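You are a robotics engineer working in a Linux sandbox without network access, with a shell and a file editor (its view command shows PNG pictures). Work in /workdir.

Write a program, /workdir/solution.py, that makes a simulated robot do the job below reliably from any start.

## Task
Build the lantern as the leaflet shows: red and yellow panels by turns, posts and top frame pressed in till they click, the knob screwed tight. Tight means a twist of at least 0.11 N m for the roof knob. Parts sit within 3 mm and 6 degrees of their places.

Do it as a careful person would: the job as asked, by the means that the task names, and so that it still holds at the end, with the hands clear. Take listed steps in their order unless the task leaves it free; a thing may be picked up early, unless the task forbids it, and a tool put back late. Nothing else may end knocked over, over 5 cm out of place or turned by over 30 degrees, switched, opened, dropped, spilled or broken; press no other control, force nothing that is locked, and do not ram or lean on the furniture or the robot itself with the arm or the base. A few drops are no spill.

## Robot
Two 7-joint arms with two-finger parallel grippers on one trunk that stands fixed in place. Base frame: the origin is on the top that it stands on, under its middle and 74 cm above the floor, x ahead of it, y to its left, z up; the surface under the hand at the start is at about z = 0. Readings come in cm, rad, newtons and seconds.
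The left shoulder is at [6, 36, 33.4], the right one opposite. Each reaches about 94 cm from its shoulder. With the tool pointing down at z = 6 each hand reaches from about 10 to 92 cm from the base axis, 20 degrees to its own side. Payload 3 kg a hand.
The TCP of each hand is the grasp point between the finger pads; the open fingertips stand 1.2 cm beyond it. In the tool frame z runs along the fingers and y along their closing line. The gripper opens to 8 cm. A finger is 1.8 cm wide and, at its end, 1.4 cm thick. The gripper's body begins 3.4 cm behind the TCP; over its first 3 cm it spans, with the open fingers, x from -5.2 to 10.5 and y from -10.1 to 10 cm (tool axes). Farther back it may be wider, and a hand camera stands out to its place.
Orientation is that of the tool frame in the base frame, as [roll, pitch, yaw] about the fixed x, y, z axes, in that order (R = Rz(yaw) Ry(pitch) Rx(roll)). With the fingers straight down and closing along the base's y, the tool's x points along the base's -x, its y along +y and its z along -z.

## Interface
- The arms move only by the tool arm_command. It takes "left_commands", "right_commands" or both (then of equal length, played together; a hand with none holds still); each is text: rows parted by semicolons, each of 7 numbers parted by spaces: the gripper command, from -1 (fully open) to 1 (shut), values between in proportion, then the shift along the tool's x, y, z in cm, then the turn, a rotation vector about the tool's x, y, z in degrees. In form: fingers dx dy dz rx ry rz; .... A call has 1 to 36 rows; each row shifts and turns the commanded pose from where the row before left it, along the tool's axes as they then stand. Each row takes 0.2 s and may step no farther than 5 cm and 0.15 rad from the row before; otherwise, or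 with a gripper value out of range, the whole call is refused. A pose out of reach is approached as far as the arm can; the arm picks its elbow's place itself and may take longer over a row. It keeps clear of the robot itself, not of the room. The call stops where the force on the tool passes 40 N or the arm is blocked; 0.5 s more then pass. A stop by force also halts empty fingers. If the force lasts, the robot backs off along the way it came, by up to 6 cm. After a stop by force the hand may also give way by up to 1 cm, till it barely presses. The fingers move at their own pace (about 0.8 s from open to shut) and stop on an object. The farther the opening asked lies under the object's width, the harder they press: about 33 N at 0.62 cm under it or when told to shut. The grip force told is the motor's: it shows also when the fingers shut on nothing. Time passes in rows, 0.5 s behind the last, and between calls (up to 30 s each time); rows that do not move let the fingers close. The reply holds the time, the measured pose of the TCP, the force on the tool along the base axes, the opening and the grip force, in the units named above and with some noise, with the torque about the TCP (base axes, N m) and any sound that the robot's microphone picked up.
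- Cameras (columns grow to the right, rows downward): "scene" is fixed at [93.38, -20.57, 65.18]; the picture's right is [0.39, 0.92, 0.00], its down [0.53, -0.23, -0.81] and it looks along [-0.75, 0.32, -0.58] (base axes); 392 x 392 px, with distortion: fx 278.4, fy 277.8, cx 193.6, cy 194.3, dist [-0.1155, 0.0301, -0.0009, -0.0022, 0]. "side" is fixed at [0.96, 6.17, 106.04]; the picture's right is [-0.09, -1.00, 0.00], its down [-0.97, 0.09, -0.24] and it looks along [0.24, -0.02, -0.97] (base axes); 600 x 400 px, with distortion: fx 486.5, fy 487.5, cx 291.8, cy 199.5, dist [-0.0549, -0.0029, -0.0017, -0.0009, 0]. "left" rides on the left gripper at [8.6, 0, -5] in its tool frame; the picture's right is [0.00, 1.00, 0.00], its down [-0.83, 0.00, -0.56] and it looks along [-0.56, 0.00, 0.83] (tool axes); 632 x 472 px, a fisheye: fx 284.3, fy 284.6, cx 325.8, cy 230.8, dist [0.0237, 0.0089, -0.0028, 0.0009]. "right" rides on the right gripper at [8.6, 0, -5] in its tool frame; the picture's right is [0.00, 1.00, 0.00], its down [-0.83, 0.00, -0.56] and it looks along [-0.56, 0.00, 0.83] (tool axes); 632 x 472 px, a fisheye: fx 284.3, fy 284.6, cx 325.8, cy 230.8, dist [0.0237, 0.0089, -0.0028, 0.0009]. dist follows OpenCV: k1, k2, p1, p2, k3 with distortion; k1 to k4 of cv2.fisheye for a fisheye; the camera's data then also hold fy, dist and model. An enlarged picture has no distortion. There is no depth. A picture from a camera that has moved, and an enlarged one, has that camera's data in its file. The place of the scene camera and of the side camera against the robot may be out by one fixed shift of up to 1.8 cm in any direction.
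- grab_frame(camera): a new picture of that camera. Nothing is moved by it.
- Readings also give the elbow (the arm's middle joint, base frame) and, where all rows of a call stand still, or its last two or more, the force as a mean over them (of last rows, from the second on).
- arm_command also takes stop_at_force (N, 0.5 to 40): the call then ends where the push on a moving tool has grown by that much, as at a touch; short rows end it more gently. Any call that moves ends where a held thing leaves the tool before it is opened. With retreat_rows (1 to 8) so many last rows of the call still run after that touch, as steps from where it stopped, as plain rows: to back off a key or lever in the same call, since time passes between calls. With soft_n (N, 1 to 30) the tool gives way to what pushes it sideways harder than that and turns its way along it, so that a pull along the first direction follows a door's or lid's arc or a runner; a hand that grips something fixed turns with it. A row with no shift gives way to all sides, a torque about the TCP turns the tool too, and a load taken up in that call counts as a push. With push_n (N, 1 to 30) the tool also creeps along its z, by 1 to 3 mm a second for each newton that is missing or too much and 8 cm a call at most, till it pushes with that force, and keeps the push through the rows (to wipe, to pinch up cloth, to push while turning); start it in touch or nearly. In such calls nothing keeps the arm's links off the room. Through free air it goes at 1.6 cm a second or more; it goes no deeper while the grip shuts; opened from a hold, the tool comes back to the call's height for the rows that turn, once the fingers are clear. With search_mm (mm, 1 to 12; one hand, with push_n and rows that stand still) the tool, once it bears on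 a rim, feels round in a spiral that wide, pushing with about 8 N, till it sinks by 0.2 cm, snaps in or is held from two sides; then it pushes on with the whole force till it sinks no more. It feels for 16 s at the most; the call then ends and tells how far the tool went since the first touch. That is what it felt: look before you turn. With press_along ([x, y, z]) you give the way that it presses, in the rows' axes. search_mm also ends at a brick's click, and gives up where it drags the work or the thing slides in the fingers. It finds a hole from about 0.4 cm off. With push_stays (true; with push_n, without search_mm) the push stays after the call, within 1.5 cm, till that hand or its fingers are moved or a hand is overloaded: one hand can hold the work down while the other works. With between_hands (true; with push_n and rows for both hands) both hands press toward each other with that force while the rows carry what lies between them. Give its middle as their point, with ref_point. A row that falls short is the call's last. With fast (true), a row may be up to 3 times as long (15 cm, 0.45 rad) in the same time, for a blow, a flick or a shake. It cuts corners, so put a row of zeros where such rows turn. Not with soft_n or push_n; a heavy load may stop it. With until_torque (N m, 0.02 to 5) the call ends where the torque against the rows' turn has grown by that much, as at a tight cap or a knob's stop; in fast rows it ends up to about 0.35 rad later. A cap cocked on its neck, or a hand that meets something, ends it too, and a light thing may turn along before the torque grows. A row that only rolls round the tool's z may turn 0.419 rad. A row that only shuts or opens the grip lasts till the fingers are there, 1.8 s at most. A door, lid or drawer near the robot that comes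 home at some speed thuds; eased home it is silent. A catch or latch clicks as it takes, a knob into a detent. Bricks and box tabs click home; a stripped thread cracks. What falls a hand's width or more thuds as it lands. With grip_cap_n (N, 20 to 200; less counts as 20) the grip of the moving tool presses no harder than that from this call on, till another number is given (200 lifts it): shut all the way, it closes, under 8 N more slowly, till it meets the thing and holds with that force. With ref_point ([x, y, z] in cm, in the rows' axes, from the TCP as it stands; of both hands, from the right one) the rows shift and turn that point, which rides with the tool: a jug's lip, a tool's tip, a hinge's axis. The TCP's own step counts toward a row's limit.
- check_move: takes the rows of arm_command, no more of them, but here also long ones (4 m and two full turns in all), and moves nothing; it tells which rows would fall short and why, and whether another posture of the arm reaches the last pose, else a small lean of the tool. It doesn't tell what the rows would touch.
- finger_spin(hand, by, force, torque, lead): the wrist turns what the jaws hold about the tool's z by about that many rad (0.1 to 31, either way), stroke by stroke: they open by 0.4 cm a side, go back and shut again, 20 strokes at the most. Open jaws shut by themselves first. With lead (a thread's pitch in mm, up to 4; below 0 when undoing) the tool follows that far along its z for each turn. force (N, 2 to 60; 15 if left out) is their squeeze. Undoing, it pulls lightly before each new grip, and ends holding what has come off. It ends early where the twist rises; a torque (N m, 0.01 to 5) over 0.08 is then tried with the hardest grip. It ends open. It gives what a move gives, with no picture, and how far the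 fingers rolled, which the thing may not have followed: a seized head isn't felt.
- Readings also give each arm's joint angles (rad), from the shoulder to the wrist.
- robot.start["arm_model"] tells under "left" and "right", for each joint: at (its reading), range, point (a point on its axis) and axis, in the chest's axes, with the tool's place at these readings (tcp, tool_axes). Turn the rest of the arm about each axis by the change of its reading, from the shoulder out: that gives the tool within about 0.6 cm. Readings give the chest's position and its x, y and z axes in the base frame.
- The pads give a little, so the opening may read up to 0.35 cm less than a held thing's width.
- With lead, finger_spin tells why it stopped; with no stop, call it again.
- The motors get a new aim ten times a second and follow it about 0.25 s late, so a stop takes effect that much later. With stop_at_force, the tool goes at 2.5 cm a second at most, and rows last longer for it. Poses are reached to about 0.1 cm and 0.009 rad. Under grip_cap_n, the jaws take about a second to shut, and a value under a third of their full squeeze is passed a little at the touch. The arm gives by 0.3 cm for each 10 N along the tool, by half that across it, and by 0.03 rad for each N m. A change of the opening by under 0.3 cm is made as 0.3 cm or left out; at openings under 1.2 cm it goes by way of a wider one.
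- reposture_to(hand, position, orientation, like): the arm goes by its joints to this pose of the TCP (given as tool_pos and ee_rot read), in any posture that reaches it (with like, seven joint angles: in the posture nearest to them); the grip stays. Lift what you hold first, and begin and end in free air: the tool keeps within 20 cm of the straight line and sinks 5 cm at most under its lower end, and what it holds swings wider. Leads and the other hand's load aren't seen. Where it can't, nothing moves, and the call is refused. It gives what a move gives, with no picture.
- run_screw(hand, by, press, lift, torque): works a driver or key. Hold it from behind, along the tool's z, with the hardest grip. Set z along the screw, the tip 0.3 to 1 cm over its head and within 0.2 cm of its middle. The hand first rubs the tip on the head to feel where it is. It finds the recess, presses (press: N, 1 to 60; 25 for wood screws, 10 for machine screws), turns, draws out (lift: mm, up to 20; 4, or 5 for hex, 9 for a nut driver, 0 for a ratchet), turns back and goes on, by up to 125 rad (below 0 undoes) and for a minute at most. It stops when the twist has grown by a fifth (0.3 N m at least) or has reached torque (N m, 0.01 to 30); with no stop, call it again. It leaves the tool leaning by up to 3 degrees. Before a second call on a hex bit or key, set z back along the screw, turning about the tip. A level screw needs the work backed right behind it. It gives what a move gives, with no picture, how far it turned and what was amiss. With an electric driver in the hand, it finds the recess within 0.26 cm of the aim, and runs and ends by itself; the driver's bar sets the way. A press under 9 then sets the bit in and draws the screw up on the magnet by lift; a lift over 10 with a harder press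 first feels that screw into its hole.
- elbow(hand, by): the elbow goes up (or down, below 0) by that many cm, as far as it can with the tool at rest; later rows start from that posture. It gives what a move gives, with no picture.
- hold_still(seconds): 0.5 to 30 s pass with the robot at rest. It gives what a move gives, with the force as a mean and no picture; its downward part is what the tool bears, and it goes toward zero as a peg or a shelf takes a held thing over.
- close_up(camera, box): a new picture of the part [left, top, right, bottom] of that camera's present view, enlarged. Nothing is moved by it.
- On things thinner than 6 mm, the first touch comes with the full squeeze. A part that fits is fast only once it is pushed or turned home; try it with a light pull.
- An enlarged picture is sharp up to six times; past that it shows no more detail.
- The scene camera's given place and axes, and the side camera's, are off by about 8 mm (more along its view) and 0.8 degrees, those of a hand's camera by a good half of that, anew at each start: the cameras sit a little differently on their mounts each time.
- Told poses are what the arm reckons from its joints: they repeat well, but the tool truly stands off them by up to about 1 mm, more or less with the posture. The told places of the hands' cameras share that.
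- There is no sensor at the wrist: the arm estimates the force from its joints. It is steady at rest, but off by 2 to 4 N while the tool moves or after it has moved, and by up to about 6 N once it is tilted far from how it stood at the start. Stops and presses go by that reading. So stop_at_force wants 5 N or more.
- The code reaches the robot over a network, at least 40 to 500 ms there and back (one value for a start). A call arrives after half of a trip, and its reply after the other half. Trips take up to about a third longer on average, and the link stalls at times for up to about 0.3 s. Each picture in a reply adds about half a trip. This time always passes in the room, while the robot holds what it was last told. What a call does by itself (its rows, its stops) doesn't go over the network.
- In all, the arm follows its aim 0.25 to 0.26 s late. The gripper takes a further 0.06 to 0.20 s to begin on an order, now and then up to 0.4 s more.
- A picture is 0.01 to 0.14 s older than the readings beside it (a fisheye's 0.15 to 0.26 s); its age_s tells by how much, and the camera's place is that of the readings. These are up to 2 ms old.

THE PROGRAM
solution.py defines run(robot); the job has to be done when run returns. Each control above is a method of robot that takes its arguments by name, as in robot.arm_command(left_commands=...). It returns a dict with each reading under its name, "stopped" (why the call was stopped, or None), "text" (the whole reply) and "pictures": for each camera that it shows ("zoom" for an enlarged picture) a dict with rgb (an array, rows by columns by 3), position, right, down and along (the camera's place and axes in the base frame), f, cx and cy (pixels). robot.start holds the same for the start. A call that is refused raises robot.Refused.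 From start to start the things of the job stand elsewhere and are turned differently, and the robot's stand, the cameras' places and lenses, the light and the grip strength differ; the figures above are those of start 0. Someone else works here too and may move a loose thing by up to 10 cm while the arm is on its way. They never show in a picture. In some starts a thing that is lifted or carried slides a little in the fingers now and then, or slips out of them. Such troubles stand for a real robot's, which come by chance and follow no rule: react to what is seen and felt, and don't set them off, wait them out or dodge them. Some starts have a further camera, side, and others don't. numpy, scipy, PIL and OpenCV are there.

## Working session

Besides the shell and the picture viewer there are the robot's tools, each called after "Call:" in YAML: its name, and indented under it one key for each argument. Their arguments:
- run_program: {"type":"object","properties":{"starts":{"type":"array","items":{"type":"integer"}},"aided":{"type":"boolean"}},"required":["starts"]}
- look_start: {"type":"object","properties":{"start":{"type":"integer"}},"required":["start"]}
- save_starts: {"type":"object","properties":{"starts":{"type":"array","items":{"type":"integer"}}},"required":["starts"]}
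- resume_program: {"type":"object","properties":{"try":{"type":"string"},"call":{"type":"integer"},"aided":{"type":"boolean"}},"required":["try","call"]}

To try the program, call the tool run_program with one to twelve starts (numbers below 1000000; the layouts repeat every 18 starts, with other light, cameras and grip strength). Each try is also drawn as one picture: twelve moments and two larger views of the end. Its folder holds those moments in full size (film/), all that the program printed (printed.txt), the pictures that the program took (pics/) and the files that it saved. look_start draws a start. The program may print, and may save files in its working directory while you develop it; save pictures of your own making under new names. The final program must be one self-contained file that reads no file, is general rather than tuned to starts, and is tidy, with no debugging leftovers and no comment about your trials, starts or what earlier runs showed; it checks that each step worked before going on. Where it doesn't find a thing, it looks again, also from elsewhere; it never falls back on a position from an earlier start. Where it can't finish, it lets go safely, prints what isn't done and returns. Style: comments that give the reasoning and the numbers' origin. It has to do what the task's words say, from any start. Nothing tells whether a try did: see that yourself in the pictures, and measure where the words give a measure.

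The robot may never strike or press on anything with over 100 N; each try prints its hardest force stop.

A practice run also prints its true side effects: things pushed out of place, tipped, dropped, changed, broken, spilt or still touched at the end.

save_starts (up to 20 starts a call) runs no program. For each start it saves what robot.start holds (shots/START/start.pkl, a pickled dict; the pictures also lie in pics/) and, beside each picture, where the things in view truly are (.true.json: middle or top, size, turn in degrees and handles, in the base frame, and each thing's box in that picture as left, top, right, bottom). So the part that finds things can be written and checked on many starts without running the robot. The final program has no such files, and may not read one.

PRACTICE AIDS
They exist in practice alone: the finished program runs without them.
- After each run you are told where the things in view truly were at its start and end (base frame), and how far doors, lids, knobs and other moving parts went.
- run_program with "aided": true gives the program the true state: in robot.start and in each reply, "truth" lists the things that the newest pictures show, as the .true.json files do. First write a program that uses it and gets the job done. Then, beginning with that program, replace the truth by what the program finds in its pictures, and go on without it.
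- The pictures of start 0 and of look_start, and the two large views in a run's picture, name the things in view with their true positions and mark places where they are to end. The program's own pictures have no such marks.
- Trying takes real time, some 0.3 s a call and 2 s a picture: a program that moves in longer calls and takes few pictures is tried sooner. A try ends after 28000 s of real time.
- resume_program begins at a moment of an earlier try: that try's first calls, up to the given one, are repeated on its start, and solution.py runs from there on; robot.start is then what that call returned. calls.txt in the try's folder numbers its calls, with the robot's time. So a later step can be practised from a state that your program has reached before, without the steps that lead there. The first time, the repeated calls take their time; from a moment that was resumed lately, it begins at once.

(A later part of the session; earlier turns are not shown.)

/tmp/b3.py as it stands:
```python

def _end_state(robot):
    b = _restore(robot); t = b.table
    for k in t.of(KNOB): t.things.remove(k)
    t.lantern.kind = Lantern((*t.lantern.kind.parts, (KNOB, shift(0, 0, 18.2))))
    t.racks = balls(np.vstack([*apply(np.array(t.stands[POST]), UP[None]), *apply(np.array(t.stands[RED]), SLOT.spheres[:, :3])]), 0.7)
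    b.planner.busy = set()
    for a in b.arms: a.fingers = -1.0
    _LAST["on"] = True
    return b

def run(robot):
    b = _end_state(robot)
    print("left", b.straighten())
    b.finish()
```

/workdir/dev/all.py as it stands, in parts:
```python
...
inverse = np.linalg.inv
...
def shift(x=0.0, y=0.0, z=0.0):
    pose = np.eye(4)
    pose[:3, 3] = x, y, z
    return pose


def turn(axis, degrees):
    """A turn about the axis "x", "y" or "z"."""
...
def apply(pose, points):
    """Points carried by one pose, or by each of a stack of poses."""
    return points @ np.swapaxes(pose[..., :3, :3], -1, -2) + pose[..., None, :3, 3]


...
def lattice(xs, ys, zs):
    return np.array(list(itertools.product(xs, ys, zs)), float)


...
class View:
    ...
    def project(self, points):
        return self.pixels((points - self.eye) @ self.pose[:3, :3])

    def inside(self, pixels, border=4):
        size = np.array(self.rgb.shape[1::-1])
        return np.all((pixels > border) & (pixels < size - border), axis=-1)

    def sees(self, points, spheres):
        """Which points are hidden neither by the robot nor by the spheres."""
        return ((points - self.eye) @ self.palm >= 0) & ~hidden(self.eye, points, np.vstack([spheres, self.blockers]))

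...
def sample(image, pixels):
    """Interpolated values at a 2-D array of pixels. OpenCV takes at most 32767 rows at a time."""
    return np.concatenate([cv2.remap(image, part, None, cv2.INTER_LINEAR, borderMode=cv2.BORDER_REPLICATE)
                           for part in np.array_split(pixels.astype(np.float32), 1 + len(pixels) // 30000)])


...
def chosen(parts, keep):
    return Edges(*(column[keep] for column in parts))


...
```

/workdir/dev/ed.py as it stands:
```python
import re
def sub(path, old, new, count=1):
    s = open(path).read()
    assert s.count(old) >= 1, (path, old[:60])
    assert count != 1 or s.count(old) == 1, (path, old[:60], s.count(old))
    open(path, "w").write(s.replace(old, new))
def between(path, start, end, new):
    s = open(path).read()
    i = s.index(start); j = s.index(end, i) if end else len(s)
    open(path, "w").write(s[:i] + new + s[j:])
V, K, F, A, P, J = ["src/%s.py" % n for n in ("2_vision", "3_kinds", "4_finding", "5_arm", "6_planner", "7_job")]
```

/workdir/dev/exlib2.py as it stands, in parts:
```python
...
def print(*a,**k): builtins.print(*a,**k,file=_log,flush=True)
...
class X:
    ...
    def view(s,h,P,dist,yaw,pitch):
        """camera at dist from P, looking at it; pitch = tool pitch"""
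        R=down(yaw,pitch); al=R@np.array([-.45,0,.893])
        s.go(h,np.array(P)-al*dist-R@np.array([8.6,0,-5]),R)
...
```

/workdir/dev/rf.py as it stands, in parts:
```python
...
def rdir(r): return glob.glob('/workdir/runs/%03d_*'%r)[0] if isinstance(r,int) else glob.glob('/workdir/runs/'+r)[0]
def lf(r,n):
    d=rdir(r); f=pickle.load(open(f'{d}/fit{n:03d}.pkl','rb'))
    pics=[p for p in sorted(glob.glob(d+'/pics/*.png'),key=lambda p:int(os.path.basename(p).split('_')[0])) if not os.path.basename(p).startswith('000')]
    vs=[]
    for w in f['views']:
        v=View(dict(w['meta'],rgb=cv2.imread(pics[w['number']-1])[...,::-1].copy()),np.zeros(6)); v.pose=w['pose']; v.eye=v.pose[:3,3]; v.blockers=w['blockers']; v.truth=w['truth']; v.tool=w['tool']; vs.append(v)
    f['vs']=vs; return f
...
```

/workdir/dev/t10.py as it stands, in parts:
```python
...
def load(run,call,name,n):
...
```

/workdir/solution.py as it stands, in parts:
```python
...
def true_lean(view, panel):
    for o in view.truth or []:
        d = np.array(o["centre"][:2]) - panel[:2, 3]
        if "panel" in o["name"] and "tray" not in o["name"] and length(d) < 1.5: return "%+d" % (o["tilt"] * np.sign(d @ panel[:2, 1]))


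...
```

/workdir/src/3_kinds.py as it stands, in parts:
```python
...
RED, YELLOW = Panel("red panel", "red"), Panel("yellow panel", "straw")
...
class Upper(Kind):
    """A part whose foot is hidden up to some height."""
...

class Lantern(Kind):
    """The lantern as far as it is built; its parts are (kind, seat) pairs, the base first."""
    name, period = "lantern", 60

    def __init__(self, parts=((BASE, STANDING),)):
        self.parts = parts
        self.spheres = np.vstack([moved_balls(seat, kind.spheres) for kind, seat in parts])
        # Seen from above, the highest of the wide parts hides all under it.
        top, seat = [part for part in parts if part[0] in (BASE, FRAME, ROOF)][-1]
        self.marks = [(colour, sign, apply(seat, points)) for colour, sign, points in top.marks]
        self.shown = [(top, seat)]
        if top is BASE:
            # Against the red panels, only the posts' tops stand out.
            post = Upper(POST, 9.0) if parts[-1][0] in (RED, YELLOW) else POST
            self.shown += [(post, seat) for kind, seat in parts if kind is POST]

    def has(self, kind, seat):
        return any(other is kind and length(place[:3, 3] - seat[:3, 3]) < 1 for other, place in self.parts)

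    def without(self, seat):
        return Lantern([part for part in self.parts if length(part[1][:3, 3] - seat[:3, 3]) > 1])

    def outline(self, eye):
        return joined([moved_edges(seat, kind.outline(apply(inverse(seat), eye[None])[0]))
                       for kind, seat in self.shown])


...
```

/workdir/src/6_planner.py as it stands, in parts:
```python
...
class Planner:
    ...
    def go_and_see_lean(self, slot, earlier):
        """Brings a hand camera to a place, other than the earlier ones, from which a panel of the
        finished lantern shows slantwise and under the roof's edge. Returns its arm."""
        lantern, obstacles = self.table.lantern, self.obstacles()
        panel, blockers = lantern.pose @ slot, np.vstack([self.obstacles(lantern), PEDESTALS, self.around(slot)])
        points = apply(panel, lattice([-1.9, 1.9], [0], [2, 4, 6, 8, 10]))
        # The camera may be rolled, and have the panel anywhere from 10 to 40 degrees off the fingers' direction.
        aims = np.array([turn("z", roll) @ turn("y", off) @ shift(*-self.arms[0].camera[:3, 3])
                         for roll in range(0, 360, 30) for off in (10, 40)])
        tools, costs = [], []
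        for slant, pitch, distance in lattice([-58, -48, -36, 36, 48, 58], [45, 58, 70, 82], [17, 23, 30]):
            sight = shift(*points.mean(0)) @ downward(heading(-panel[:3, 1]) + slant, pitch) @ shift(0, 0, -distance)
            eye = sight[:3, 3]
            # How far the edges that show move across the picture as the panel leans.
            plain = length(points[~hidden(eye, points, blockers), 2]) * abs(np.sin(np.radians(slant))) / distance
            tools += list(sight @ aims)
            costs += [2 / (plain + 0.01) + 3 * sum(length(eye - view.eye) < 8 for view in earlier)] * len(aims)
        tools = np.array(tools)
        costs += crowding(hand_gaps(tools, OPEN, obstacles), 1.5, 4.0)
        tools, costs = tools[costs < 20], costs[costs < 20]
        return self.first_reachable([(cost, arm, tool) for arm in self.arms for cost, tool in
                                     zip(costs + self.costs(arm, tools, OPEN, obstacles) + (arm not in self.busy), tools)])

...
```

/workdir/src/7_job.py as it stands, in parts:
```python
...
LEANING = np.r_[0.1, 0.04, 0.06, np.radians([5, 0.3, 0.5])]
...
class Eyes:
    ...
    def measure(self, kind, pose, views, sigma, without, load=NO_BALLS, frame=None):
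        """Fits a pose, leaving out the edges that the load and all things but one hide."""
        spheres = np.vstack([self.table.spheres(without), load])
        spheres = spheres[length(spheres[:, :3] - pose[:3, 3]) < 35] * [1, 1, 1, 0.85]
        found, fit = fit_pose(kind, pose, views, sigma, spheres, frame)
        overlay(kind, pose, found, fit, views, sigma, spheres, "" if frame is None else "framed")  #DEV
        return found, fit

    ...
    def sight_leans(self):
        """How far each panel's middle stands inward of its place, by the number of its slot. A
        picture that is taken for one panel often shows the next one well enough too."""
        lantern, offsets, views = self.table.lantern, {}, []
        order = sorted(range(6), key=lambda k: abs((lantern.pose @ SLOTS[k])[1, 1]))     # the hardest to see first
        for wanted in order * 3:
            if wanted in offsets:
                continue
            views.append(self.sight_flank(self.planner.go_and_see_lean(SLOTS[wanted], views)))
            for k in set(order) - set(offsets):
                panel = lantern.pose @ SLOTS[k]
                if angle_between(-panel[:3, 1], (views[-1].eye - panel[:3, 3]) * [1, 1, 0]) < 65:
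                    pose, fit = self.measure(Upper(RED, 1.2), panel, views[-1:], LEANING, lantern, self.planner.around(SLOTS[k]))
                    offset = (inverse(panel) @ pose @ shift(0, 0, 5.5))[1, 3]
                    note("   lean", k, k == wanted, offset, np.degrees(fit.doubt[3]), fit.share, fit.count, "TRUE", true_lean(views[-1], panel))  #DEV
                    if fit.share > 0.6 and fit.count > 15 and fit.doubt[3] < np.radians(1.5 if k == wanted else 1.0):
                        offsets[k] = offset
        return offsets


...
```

View /workdir/view/a.png

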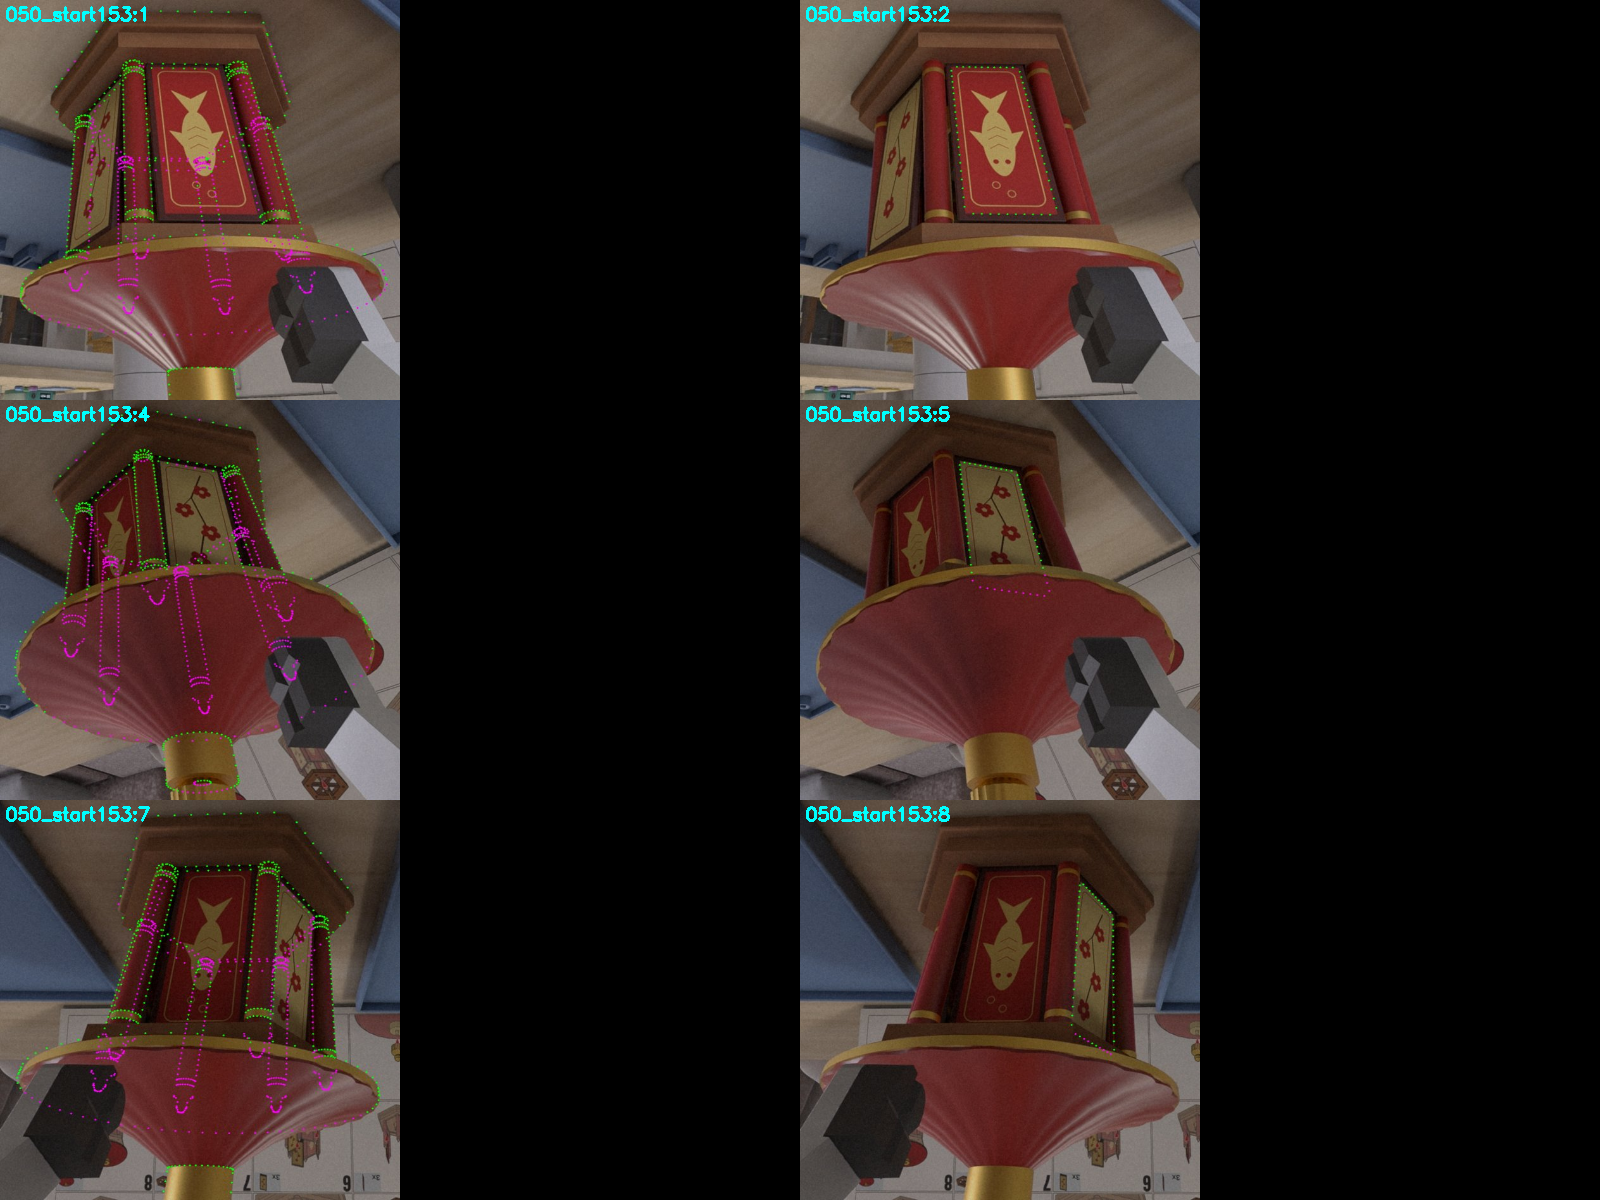

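```bash
cd /workdir; cat > /tmp/e2.py <<'E'
exec(open("dev/ed.py").read())
sub(K, '''class Lantern(Kind):''', '''class Fenced(Kind):
    """A panel between its posts. From 17 degrees aside on, the nearer post may hide its edge and pass for it."""
    name = "panel"

    def outline(self, eye):
        whole = Upper(RED, 1.2).outline(eye)
        aside = abs(eye[0]) - 1.94 > 0.3 * abs(eye[1])
        return chosen(whole, aside * np.sign(eye[0]) * whole.points[:, 0] < 1.9)


class Lantern(Kind):''')
sub(J, "self.measure(Upper(RED, 1.2), panel,", "self.measure(Fenced(), panel,")
sub(P, "lattice([-58, -48, -36, 36, 48, 58], [45,", "lattice([-50, -40, -28, 28, 40, 50], [45,")
sub(P, "abs(np.sin(np.radians(slant))) / distance", "np.sin(np.radians(abs(slant) + 15)) / distance")
E
python3 /tmp/e2.py; python3 dev/build.py resume 048_start153 952 /tmp/b3.py
```

```text
2784 lines
```

Call:
resume_program:
  try: "048_start153"
  call: 1142
  aided: true

```text
start 153: the program ran to its end; ended at 2121 s after 332 calls; force stops 0; side effects: none; picture: runs/051_start153/film.png
truly, at the start (base frame, cm): lantern base middle [27.5, 5.7, 1.2], turned -88.0 degrees; candle holder middle [9.4, 20.1, 1.4], turned -74.0 degrees; battery candle middle [12.9, -0.9, 3.5], turned -32.0 degrees; fish panel middle [19.4, 40.5, 6.1], turned -90.0 degrees; blossom panel middle [28.1, 40.5, 6.1], turned -90.0 degrees; fish panel middle [23.6, 40.5, 6.1], turned -90.0 degrees; blossom panel middle [32.3, 40.5, 6.1], turned -90.0 degrees; fish panel middle [36.5, 40.5, 6.1], turned -90.0 degrees; blossom panel middle [40.4, 40.5, 6.1], turned -90.0 degrees; lantern roof middle [31.5, -17.2, 2.9], turned -90.0 degrees; lantern post middle [17.5, -31.5, 6.7], turned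 -90.0 degrees; lantern post middle [21.7, -31.5, 6.7], turned -90.0 degrees; lantern post middle [25.9, -31.5, 6.7], turned -90.0 degrees; lantern post middle [30.1, -31.5, 6.7], turned -90.0 degrees; lantern post middle [34.3, -31.5, 6.7], turned -90.0 degrees; lantern post middle [38.5, -31.5, 6.7], turned -90.0 degrees
truly, at the end (base frame, cm): lantern base middle [27.6, 6.0, 1.2], turned -88.0 degrees; fish panel middle [22.7, 5.9, 6.7], turned 92.0 degrees; fish panel middle [29.9, 10.4, 6.7], turned -28.0 degrees; fish panel middle [30.4, 1.7, 6.7], turned -148.0 degrees; blossom panel middle [32.7, 6.2, 6.7], turned -88.0 degrees; lantern roof middle [27.7, 6.1, 15.9], turned 108.0 degrees; lantern post middle [22.5, 2.9, 7.3], turned 168.0 degrees; lantern post middle [32.7, 9.2, 7.3], turned 167.0 degrees; lantern post middle [32.9, 3.2, 7.3], turned 168.0 degrees; lantern post middle [27.8, 0.1, 7.3], turned -27.0 degrees; top frame middle [27.6, 6.0, 15.8], turned -148.0 degrees; roof knob middle [27.6, 6.0, 20.1], turned 56.0 degrees
Trying again: no finger gets at the leaning panel.
left 0
```

```bash
cd /workdir; cat > dev/sl.sh <<'E'
for d in "$@"; do echo "== $d"; grep -E "@\*|  lean [0-9]|LEANING|NUDGE|pushed [0-9]|twisted|REPOST|LOOSE|SETBACK|   !" $d/log.txt | sed -E 's/ (None|\[[^]]*\]) F (None|\[[^]]*\]) w [^ ]+//' | cut -c1-200; cat $d/printed.txt | tail -8; done
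E
bash dev/sl.sh runs/051_start153
```

```text
== runs/051_start153
   9       @* arm_ 1691.1 P[+5 +5  ?  ? -5  ?] seen 014 B[27.6, 5.9] y-88 t0
  11       @* clos  P[+5 +5  0  ? -5 -5] seen 01245 B[27.6, 5.9] y-88 t0
  12    lean 0 False -0.359 0.493 0.725 29 TRUE +0
  12    lean 5 True -0.463 0.355 1.0 40 TRUE -5
  18       @* clos  P[+5 +5  0 -5 -5 -5] seen 01345 B[27.6, 5.9] y-88 t0
  19    lean 2 True 0.34 0.754 0.677 21 TRUE +5
  19    lean 3 False -0.073 0.623 0.575 23 TRUE +5
  22 twisted [ 0.262  0.183  0.834  2.061 -0.307  1.443  1.799]
  28    lean 1 True 0.024 0.635 0.475 19 TRUE +5
  35    lean 4 True -0.444 0.359 1.0 40 TRUE -5
  41    lean 3 True 0.37 0.722 0.633 19 TRUE +5
  52    lean 1 True 0.005 0.55 0.7 28 TRUE +5
  52 LEANING {0: -0.36, 5: -0.46, 2: 0.34, 4: -0.44, 3: 0.37, 1: 0.0}
  60 twisted [-0.08   0.115  1.232  2.243 -0.553  0.843  1.639]
  62 NUDGE 2.4 right (27.49 15.40 7.14 t43.4 h42 y45) [1.025]
  68       @* arm_ 1784.4 P[+5 +5 -1 -5 -5 -5] seen 01234 B[27.6, 5.9] y-88 t0
  69       @* arm_ 1785.3 P[+5 +5 -2 -5 -5 -5] seen 01234 B[27.6, 5.9] y-88 t0
  69   pushed 0.0 0 0.025 [-0.    -0.028  0.006  0.003 -0.    -0.003] [1.  1.2 0.2]
  75 NUDGE 2.9 right (35.72 0.66 7.54 t39.6 h21 y14) [0.582]
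  81       @* arm_ 1802.9 P[+5 +1 -2 -5 -5 -5] seen 014 B[27.6, 5.9] y-88 t0
  82       @* arm_ 1803.9 P[+5 -1 -2 -5 -5 -5] seen 014 B[27.6, 5.9] y-88 t0
  82   pushed 0.0 0 0.059 [-0.058 -0.049  0.002 -0.004  0.003  0.006] [ 2.2 -0.6 -0.9]
 126 NUDGE 6.8 left (20.02 1.31 7.72 t48.7 h153 y163) [0.676]
 134    ! 1085 arm_command ["left hand out of reach, approached as far as the arm can: row 11 (row 11: the arm would meet the robot's body;"]
 134 REPOSTURE clock: 1842.9
 145       @* arm_ 1867.7 P[+5 -1 -2 -5 -7 -5] seen 014 B[27.6, 5.9] y-88 t0
 146       @* arm_ 1868.7 P[+5 -1 -2 -5 -8 -5] seen 014 B[27.6, 5.9] y-87 t0
 146   pushed 8.0 0 -0.01 [-0.012  0.034  0.069 -0.005  0.002  0.007] [-6.1  9.7  1.8]
 147       @* arm_ 1870.0 P[+5 -1 -2 -5 +2 -5] seen 014 B[27.6, 5.9] y-87 t0
 157 twisted [-0.311 -0.272  0.97   2.461 -2.522 -0.016 -0.093]
 159 NUDGE 1.8 left (28.14 -3.29 7.27 t43.7 h-42 y-43) [0.983]
 165       @* arm_ 1900.7 P[-1 -1 -2 -5 +2 -5] seen 014 B[27.6, 5.9] y-87 t0
 165   pushed 0.0 0 -0.025 [-0.009 -0.034  0.071  0.002  0.001 -0.001] [-0.7  4.1 -0.2]
 174 NUDGE 2.8 left (28.38 -2.59 7.34 t44.8 h-137 y-133) [0.618]
 181   pushed 8.0 0 -0.027 [-0.004 -0.028  0.032  0.002 -0.002  0.003] [-2.2 -1.   2. ]
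 182       @* arm_ 1924.9 P[ 0 -1 -2 -5 +2 -5] seen 014 B[27.6, 6.0] y-88 t0
 188       @* clos  P[ 0 -1 -4 -5 +2 -5] seen 01234 B[27.6, 6.0] y-88 t0
 189    lean 0 False -0.096 0.595 0.7 28 TRUE +4
 189    lean 5 True 0.058 0.6 0.75 30 TRUE +1
 195       @* clos  P[ 0 -1 -4 -5 +2 +2] seen 01245 B[27.6, 6.0] y-88 t0
 195    lean 2 True -0.245 0.579 0.75 30 TRUE -2
 195    lean 3 False -0.222 0.545 1.0 40 TRUE -2
 202    lean 1 True 0.401 0.718 0.667 20 TRUE +5
 208    lean 4 True -0.167 0.621 0.7 28 TRUE +0
 208 LEANING {0: -0.1, 5: 0.06, 2: -0.24, 3: -0.22, 1: 0.4, 4: -0.17}
 217 NUDGE 4.3 left (19.13 9.77 8.80 t43.0 h-137 y-159) [0.3]
 223       @* arm_ 1992.5 P[ 0 -1 -4 -5 -3 +2] seen 014 B[27.6, 6.0] y-88 t0
 223   pushed 0.0 0 0.011 [ 0.012 -0.022  0.026  0.007 -0.     0.005] [-2.4  3.7 -0.6]
 274    lean 0 False -0.123 0.623 0.675 27 TRUE +4
 274    lean 5 True 0.053 0.586 0.75 30 TRUE +1
 280    lean 2 True 0.206 0.657 0.882 30 TRUE +3
 280    lean 3 False -0.219 0.542 1.0 40 TRUE -2
 283 twisted [ 0.272  0.175  0.827  2.065 -0.302  1.445  1.801]
 289    lean 1 True 0.4 0.706 0.576 19 TRUE +5
 295    lean 4 True -0.186 0.762 0.55 22 TRUE +0
 305    lean 1 True -0.01 0.595 0.65 26 TRUE +5
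 309 twisted [-0.115  0.141  1.279  2.232 -0.588  0.871  1.679]
 315    lean 4 True -0.092 0.727 0.964 27 TRUE +0
 315 LEANING {0: -0.12, 5: 0.05, 2: 0.21, 3: -0.22, 1: -0.01, 4: -0.09}
Trying again: no finger gets at the leaning panel.
left 0
```

```bash
cd /workdir; grep -E "fit#.*panel|  lean [0-9]" runs/051_start153/log.txt | paste - - | awk '{print $2,$7,$(NF-7),$(NF-6),$(NF-5),$(NF-4),$(NF-3),$(NF-2),$NF}'; cat > dev/m2.py <<'E'
import sys,cv2,numpy as np
ims=[]
for a in sys.argv[2:]:
    im=cv2.imread(f'/workdir/runs/{sys.argv[1]}/fit{int(a):03d}.jpg'); im=np.clip(cv2.resize(im,(600,600))*1.5,0,255).astype(np.uint8); cv2.putText(im,a,(5,20),0,0.6,(255,255,0),2); ims.append(im)
ims+=[ims[0]*0]*(-len(ims)%3)
cv2.imwrite('/workdir/view/a.png',np.vstack([np.hstack(ims[k:k+3]) for k in range(0,len(ims),3)]))
E
python3 dev/m2.py 051_start153 2 5 6 8 12 14
```

```text
fit#2 T3.7 0 False -0.359 0.493 0.725 29 +0
fit#3 T4.9 5 True -0.463 0.355 1.0 40 -5
fit#5 T3.8 2 True 0.34 0.754 0.677 21 +5
fit#6 T0.7 3 False -0.073 0.623 0.575 23 +5
fit#8 T0.4 1 True 0.024 0.635 0.475 19 +5
fit#10 T4.7 4 True -0.444 0.359 1.0 40 -5
fit#12 T4.0 3 True 0.37 0.722 0.633 19 +5
fit#14 T0.1 1 True 0.005 0.55 0.7 28 +5
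fit#21 T1.0 0 False -0.096 0.595 0.7 28 +4
fit#22 T0.7 5 True 0.058 0.6 0.75 30 +1
fit#24 T2.4 2 True -0.245 0.579 0.75 30 -2
fit#25 T2.1 3 False -0.222 0.545 1.0 40 -2
fit#27 T4.4 1 True 0.401 0.718 0.667 20 +5
fit#29 T1.7 4 True -0.167 0.621 0.7 28 +0
fit#32 T1.3 0 False -0.123 0.623 0.675 27 +4
fit#33 T0.7 5 True 0.053 0.586 0.75 30 +1
fit#35 T2.3 2 True 0.206 0.657 0.882 30 +3
fit#36 T2.1 3 False -0.219 0.542 1.0 40 -2
fit#38 T4.3 1 True 0.4 0.706 0.576 19 +5
fit#40 T1.9 4 True -0.186 0.762 0.55 22 +0
fit#42 T0.1 1 True -0.01 0.595 0.65 26 +5
fit#44 T0.8 4 True -0.092 0.727 0.964 27 +0
```

View /workdir/view/a.png

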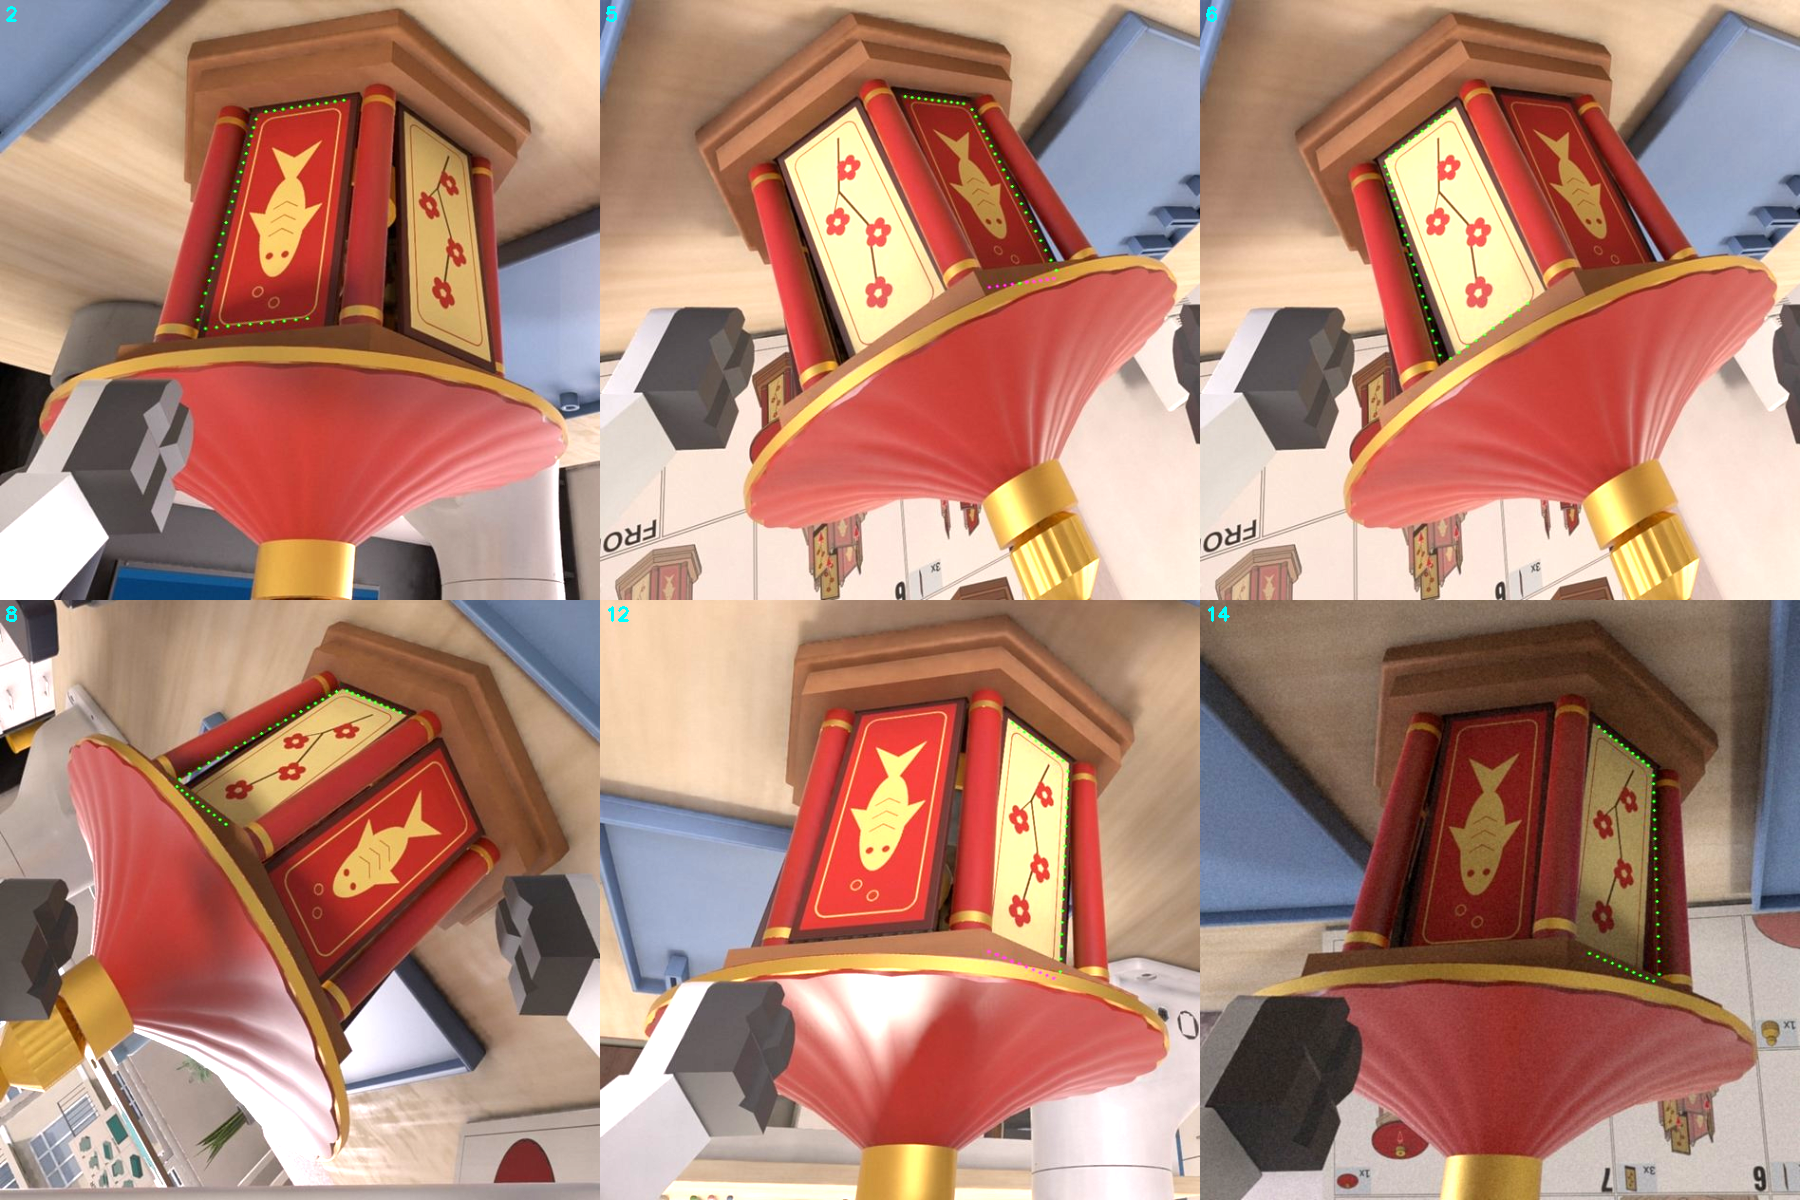

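```bash
cd /workdir; ls runs/051_start153/pics | head -8; ls runs/051_start153/pics | wc -l; grep -l "number" dev/*.py | head; sed -n 1,25p $(grep -l "\['number'\]\|\"number\"" dev/*.py | head -1)
```

```text
1209_left.json
1209_left.png
1210_right.json
1210_right.png
1216_zoom.json
1216_zoom.png
1221_zoom.json
1221_zoom.png
48
dev/all.py
dev/rf.py
dev/t10.py
exec(open('/workdir/dev/t1.py').read())
KINDS={k.name:k for k in (BASE,HOLDER,CANDLE,POST,RED,YELLOW,FRAME,ROOF,KNOB)}
def rdir(r): return glob.glob('/workdir/runs/%03d_*'%r)[0] if isinstance(r,int) else glob.glob('/workdir/runs/'+r)[0]
def lf(r,n):
    d=rdir(r); f=pickle.load(open(f'{d}/fit{n:03d}.pkl','rb'))
    pics=[p for p in sorted(glob.glob(d+'/pics/*.png'),key=lambda p:int(os.path.basename(p).split('_')[0])) if not os.path.basename(p).startswith('000')]
    vs=[]
    for w in f['views']:
        v=View(dict(w['meta'],rgb=cv2.imread(pics[w['number']-1])[...,::-1].copy()),np.zeros(6)); v.pose=w['pose']; v.eye=v.pose[:3,3]; v.blockers=w['blockers']; v.truth=w['truth']; v.tool=w['tool']; vs.append(v)
    f['vs']=vs; return f
def resid(kind,pose,v,spheres=NO_BALLS,reach=8):
    "per point: local point, residual in cm (outward +), strength"
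    m=kind.outline(apply(inverse(pose),v.eye[None])[0]); P=apply(pose,m.points)
    ok=v.inside(v.project(P))&~hidden(v.eye,P,np.vstack([spheres,v.blockers])); m=chosen(m,ok)
    px,ah,ou=(v.project(apply(pose,m.points+.01*d)) for d in (0,m.along,m.across))
    n=unit((ah-px)[:,::-1]*[1,-1]); n*=np.sign(((ou-px)*n).sum(1))[:,None]
    r=edge_responses(v,px,n,m.contrast,reach,kind.signed); k=r.argmax(1)
    sc=v.picture['f']/length(apply(pose,m.points)-v.eye)
    return m.points,(k*.5-reach)/sc,r.max(1),px,n,sc
def show(kind,pose,v,spheres=NO_BALLS,gain=1.3):
    im=np.clip(v.picture['rgb']*gain,0,255).astype(np.uint8); P,e,s,px,n,sc=resid(kind,pose,v,spheres,4)
    for p,ee,ss,k in zip(px,e,s,sc):
        cv2.circle(im,tuple(int(a) for a in p*16),14,(0,255,0) if ss>EDGE_MIN and abs(ee*k)<1.5 else (0,255,255) if ss>EDGE_MIN else (255,0,255),-1,cv2.LINE_AA,4)
    return im
```

```bash
cd /workdir; cat > dev/t23.py <<'E'
exec(open('/workdir/dev/rf.py').read().split('def resid')[0])
def lean_in(view, panel, spheres):
    heights = np.linspace(1.8, 10.4, 30)
    leans, slides = np.arange(-6, 6.1, 0.25), np.arange(-0.15, 0.16, 0.03)
    strips = np.array([lattice([side * (1.94 + out) for out in (-0.16, -0.08, 0.08, 0.16)], [-0.15], heights) for side in (-1, 1)])
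    poses = np.array([panel @ shift(slide) @ turn("x", -lean) for lean in leans for slide in slides])
    pts = apply(poses, strips.reshape(-1, 3))
    red = sample(view.rgb, view.project(pts))[..., 0].reshape(len(leans), len(slides), 2, 4, len(heights))
    steps = (red[..., :2, :].min(-2) - red[..., 2:, :].max(-2))
    mid = apply(poses[len(slides)//2::len(slides)], strips[:, :, :].reshape(2,4,-1,3)[:,2].reshape(-1, 3))
    seen = np.array([view.sees(p, spheres) & view.inside(view.project(p)) for p in mid]).reshape(len(leans), 1, 2, -1)
    level = np.median(red[len(leans)//2, len(slides)//2, :, :2])
    score = (np.clip(steps / level, 0, 0.5) * seen).sum((2, 3))
    i, j = np.unravel_index(score.argmax(), score.shape)
    prof = score.max(1)
    other = prof[np.abs(leans - leans[i]) >= 2].max()
    return leans[i], slides[j], score[i, j], other, seen[i].sum()
for r in sys.argv[1:]:
  d=rdir(r)
  for f in sorted(glob.glob(d+'/fit*.pkl')):
    n=int(f[-7:-4]); F=pickle.load(open(f,'rb'))
    if F['kind'] not in ('panel','red panel','yellow panel') or len(F['spheres'])<300: continue
    F=lf(r,n); v=F['vs'][0]; P=F['prior']
    if (inverse(P)@np.r_[v.eye,1])[1]>0: P=P@turn('z',180)
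    e=(inverse(P)@np.r_[v.eye,1])[:3]
    t0=time.time(); print(r,n,'true',true_lean(v,P),'slant %3.0f'%np.degrees(np.arctan2(e[0],-e[1])),'z %.0f'%e[2],np.round(lean_in(v,P,F['spheres']),2),'%.2f'%(time.time()-t0))
E
python3 dev/t23.py 049_start153 050_start153 051_start153
```

```text
049_start153 2 true -5 slant -20 z 18 [-4.5   0.09 18.1  15.31 60.  ] 0.06
049_start153 4 true +0 slant  25 z 18 [-0.25  0.03 19.55 17.09 56.  ] 0.06
049_start153 6 true +5 slant  24 z 18 [ 4.5  -0.15 23.62 23.6  52.  ] 0.06
049_start153 8 true +5 slant -35 z 17 [ 3.75 -0.09 26.1  23.95 60.  ] 0.06
050_start153 2 true -5 slant  15 z 18 [-3.75  0.03 26.94 24.66 60.  ] 0.06
050_start153 3 true -5 slant -60 z 18 [-4.5  -0.12 27.93 10.08 60.  ] 0.06
050_start153 5 true +5 slant  30 z 22 [ 4.5  -0.03 25.09 22.95 53.  ] 0.06
050_start153 6 true +5 slant -49 z 22 [ 3.75 -0.12  7.74  6.45 43.  ] 0.05
050_start153 8 true +5 slant  58 z 18 [ 4.75 -0.15 14.73 13.16 34.  ] 0.06
050_start153 9 true +5 slant -18 z 18 [ 3.   -0.12 28.79 28.63 60.  ] 0.05
050_start153 11 true +0 slant -59 z 18 [ 0.    0.09 16.66  7.35 60.  ] 0.06
050_start153 13 true +5 slant  57 z 18 [ 4.5  -0.09 14.85 12.48 35.  ] 0.05
051_start153 2 true +0 slant -28 z 19 [ 0.25  0.03 26.66 21.89 60.  ] 0.06
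051_start153 3 true -5 slant  47 z 19 [-5.25  0.06 30.   22.13 60.  ] 0.06
051_start153 5 true +5 slant  48 z 19 [ 4.75 -0.15 11.33  7.99 43.  ] 0.06
051_start153 6 true +5 slant -27 z 19 [ 5.25  0.   28.1  26.56 60.  ] 0.05
051_start153 8 true +5 slant -50 z 18 [ 4.5   0.03 18.97 16.25 43.  ] 0.06
051_start153 10 true -5 slant  49 z 18 [-4.75  0.09 26.39 16.14 60.  ] 0.06
051_start153 12 true +5 slant  49 z 19 [ 4.5  -0.09 19.68 14.75 45.  ] 0.06
051_start153 14 true +5 slant  50 z 18 [ 4.75 -0.12 18.63 13.82 42.  ] 0.06
051_start153 21 true +4 slant -26 z 19 [ 3.    0.   27.6  26.28 60.  ] 0.06
051_start153 22 true +1 slant  49 z 19 [ 0.75 -0.03 28.05 14.87 60.  ] 0.06
051_start153 24 true -2 slant  49 z 19 [-2.25 -0.06 26.18 14.6  60.  ] 0.06
051_start153 25 true -2 slant -26 z 19 [-1.75 -0.06 29.96 25.46 60.  ] 0.05
051_start153 27 true +5 slant -49 z 18 [ 4.25  0.03 19.24 15.8  45.  ] 0.06
051_start153 29 true +0 slant  49 z 19 [-0.25  0.06 20.45 12.07 60.  ] 0.06
051_start153 32 true +4 slant -25 z 18 [ 3.   -0.03 28.08 26.65 60.  ] 0.06
051_start153 33 true +1 slant  50 z 18 [ 0.75 -0.06 27.23 14.55 60.  ] 0.06
051_start153 35 true +3 slant  49 z 19 [ 3.   -0.15 12.87  9.17 54.  ] 0.06
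051_start153 36 true -2 slant -26 z 19 [-1.75 -0.06 29.93 25.26 60.  ] 0.05
051_start153 38 true +5 slant -50 z 18 [ 4.25  0.03 19.29 16.55 45.  ] 0.06
051_start153 40 true +0 slant  49 z 19 [-0.25  0.09 20.7  12.34 60.  ] 0.06
051_start153 42 true +5 slant  50 z 17 [ 4.25 -0.09 19.19 14.53 45.  ] 0.06
051_start153 44 true +0 slant  50 z 17 [ 0.    0.09 18.03 13.49 57.  ] 0.06
```

```bash
cd /workdir; sed -n '/ 208 LEANING/,/ 274 /p' runs/051_start153/log.txt | grep -v "@ " | cut -c1-200 | head -30; grep -n "check_move" runs/051_start153/calls.txt | tail -45 | cut -c1-260 | awk 'NR%4==0'; grep -A1 -B1 "fit#.*lantern" runs/051_start153/log.txt | grep -E "fit#|travel" | cut -c1-150 | sed -n 13,26p
```

```text
 208 LEANING {0: -0.1, 5: 0.06, 2: -0.24, 3: -0.22, 1: 0.4, 4: -0.17}
 217 NUDGE 4.3 left (19.13 9.77 8.80 t43.0 h-137 y-159) [0.3]
 219 travel left (14.11 5.16 16.12 t43.0 h-137 y-159) [-0.017 -0.004  0.097  0.003  0.005 -0.001] None via z26
 221   fit#30 lantern  (27.72 6.17 0.03 T0.1 y32.6) step [0.11 0.01 0.01] [-0.  -0.   0.7] share 0.83 n105 dbt [0.05 0.04 0.03]
 221       lean [('fish', 2), ('fish', 0), ('blos', 1)] [([27.6, 6.0, 1.2], -88.0)]
 223       @* arm_ 1992.5 [19.19, 9.72, 8.83] F [-2.4, 3.7, -0.6] w 8.0 P[ 0 -1 -4 -5 -3 +2] seen 014 B[27.6, 6.0] y-88 t0
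 223   pushed 0.0 0 0.011 [ 0.012 -0.022  0.026  0.007 -0.     0.005] [-2.4  3.7 -0.6]
 272 travel left (38.79 14.22 17.32 t18.0 h53 y-127) [ 0.128 -0.078  0.148 -0.001 -0.006 -0.   ] None via z38
 273   fit#31 lantern  (27.60 6.12 0.03 T0.1 y32.5) step [-0.13  0.02 -0.  ] [ 0.   0.  -0.1] share 0.70 n314 dbt [0.03 0.02 0.02]
 274       lean [('fish', 3), ('blos', 5), ('fish', 4), ('fish', 0), ('blos', 1)] [([27.6, 6.0, 1.2], -88.0)]
1404:1404 2016.9 s check_move
1408:1408 2018.0 s check_move
1412:1412 2019.0 s check_move
1416:1416 2020.1 s check_move
1420:1420 2021.2 s check_move
1424:1424 2022.2 s check_move
1428:1428 2025.0 s check_move
1439:1439 2050.7 s check_move
1449:1449 2068.0 s check_move
1458:1458 2085.1 s check_move
1468:1468 2105.8 s check_move
 195   fit#23 lantern  (27.58 6.14 0.00 T0.1 y32.4) step [-0.01  0.04  0.  ] [-0.1  0.1  0.2] share 0.67 n277 dbt [0.04 0.02 0.02]
 202   fit#26 lantern  (27.61 6.13 -0.01 T0.1 y32.4) step [ 0.02 -0.03 -0.01] [ 0.1  0.  -0.1] share 0.65 n300 dbt [0.03 0.03 0.02]
 208   fit#28 lantern  (27.63 6.10 0.02 T0.1 y31.9) step [-0.   -0.03  0.02] [ 0.  -0.2 -0.4] share 0.73 n318 dbt [0.02 0.03 0.02]
 221   fit#30 lantern  (27.72 6.17 0.03 T0.1 y32.6) step [0.11 0.01 0.01] [-0.  -0.   0.7] share 0.83 n105 dbt [0.05 0.04 0.03]
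 273   fit#31 lantern  (27.60 6.12 0.03 T0.1 y32.5) step [-0.13  0.02 -0.  ] [ 0.   0.  -0.1] share 0.70 n314 dbt [0.03 0.02 0.02]
 280   fit#34 lantern  (27.60 6.13 0.02 T0.1 y32.5) step [ 0.    0.01 -0.  ] [-0.1  0.1  0.1] share 0.68 n284 dbt [0.03 0.02 0.02]
 288   fit#37 lantern  (27.60 6.11 0.01 T0.1 y32.4) step [-0.01 -0.01 -0.01] [ 0.1  0.  -0.2] share 0.66 n310 dbt [0.03 0.03 0.02]
 295   fit#39 lantern  (27.60 6.11 0.02 T0.1 y32.0) step [-0.   -0.01  0.  ] [ 0.  -0.2 -0.3] share 0.75 n325 dbt [0.02 0.03 0.02]
 305   fit#41 lantern  (27.73 5.99 0.00 T0.1 y31.8) step [ 0.05 -0.17 -0.01] [-0.  -0.  -0.2] share 0.72 n295 dbt [0.02 0.03 0.02]
 315   fit#43 lantern  (27.63 6.11 0.03 T0.1 y31.4) step [-0.02  0.15  0.02] [-0.1  0.1 -0.4] share 0.64 n212 dbt [0.03 0.03 0.02]
```

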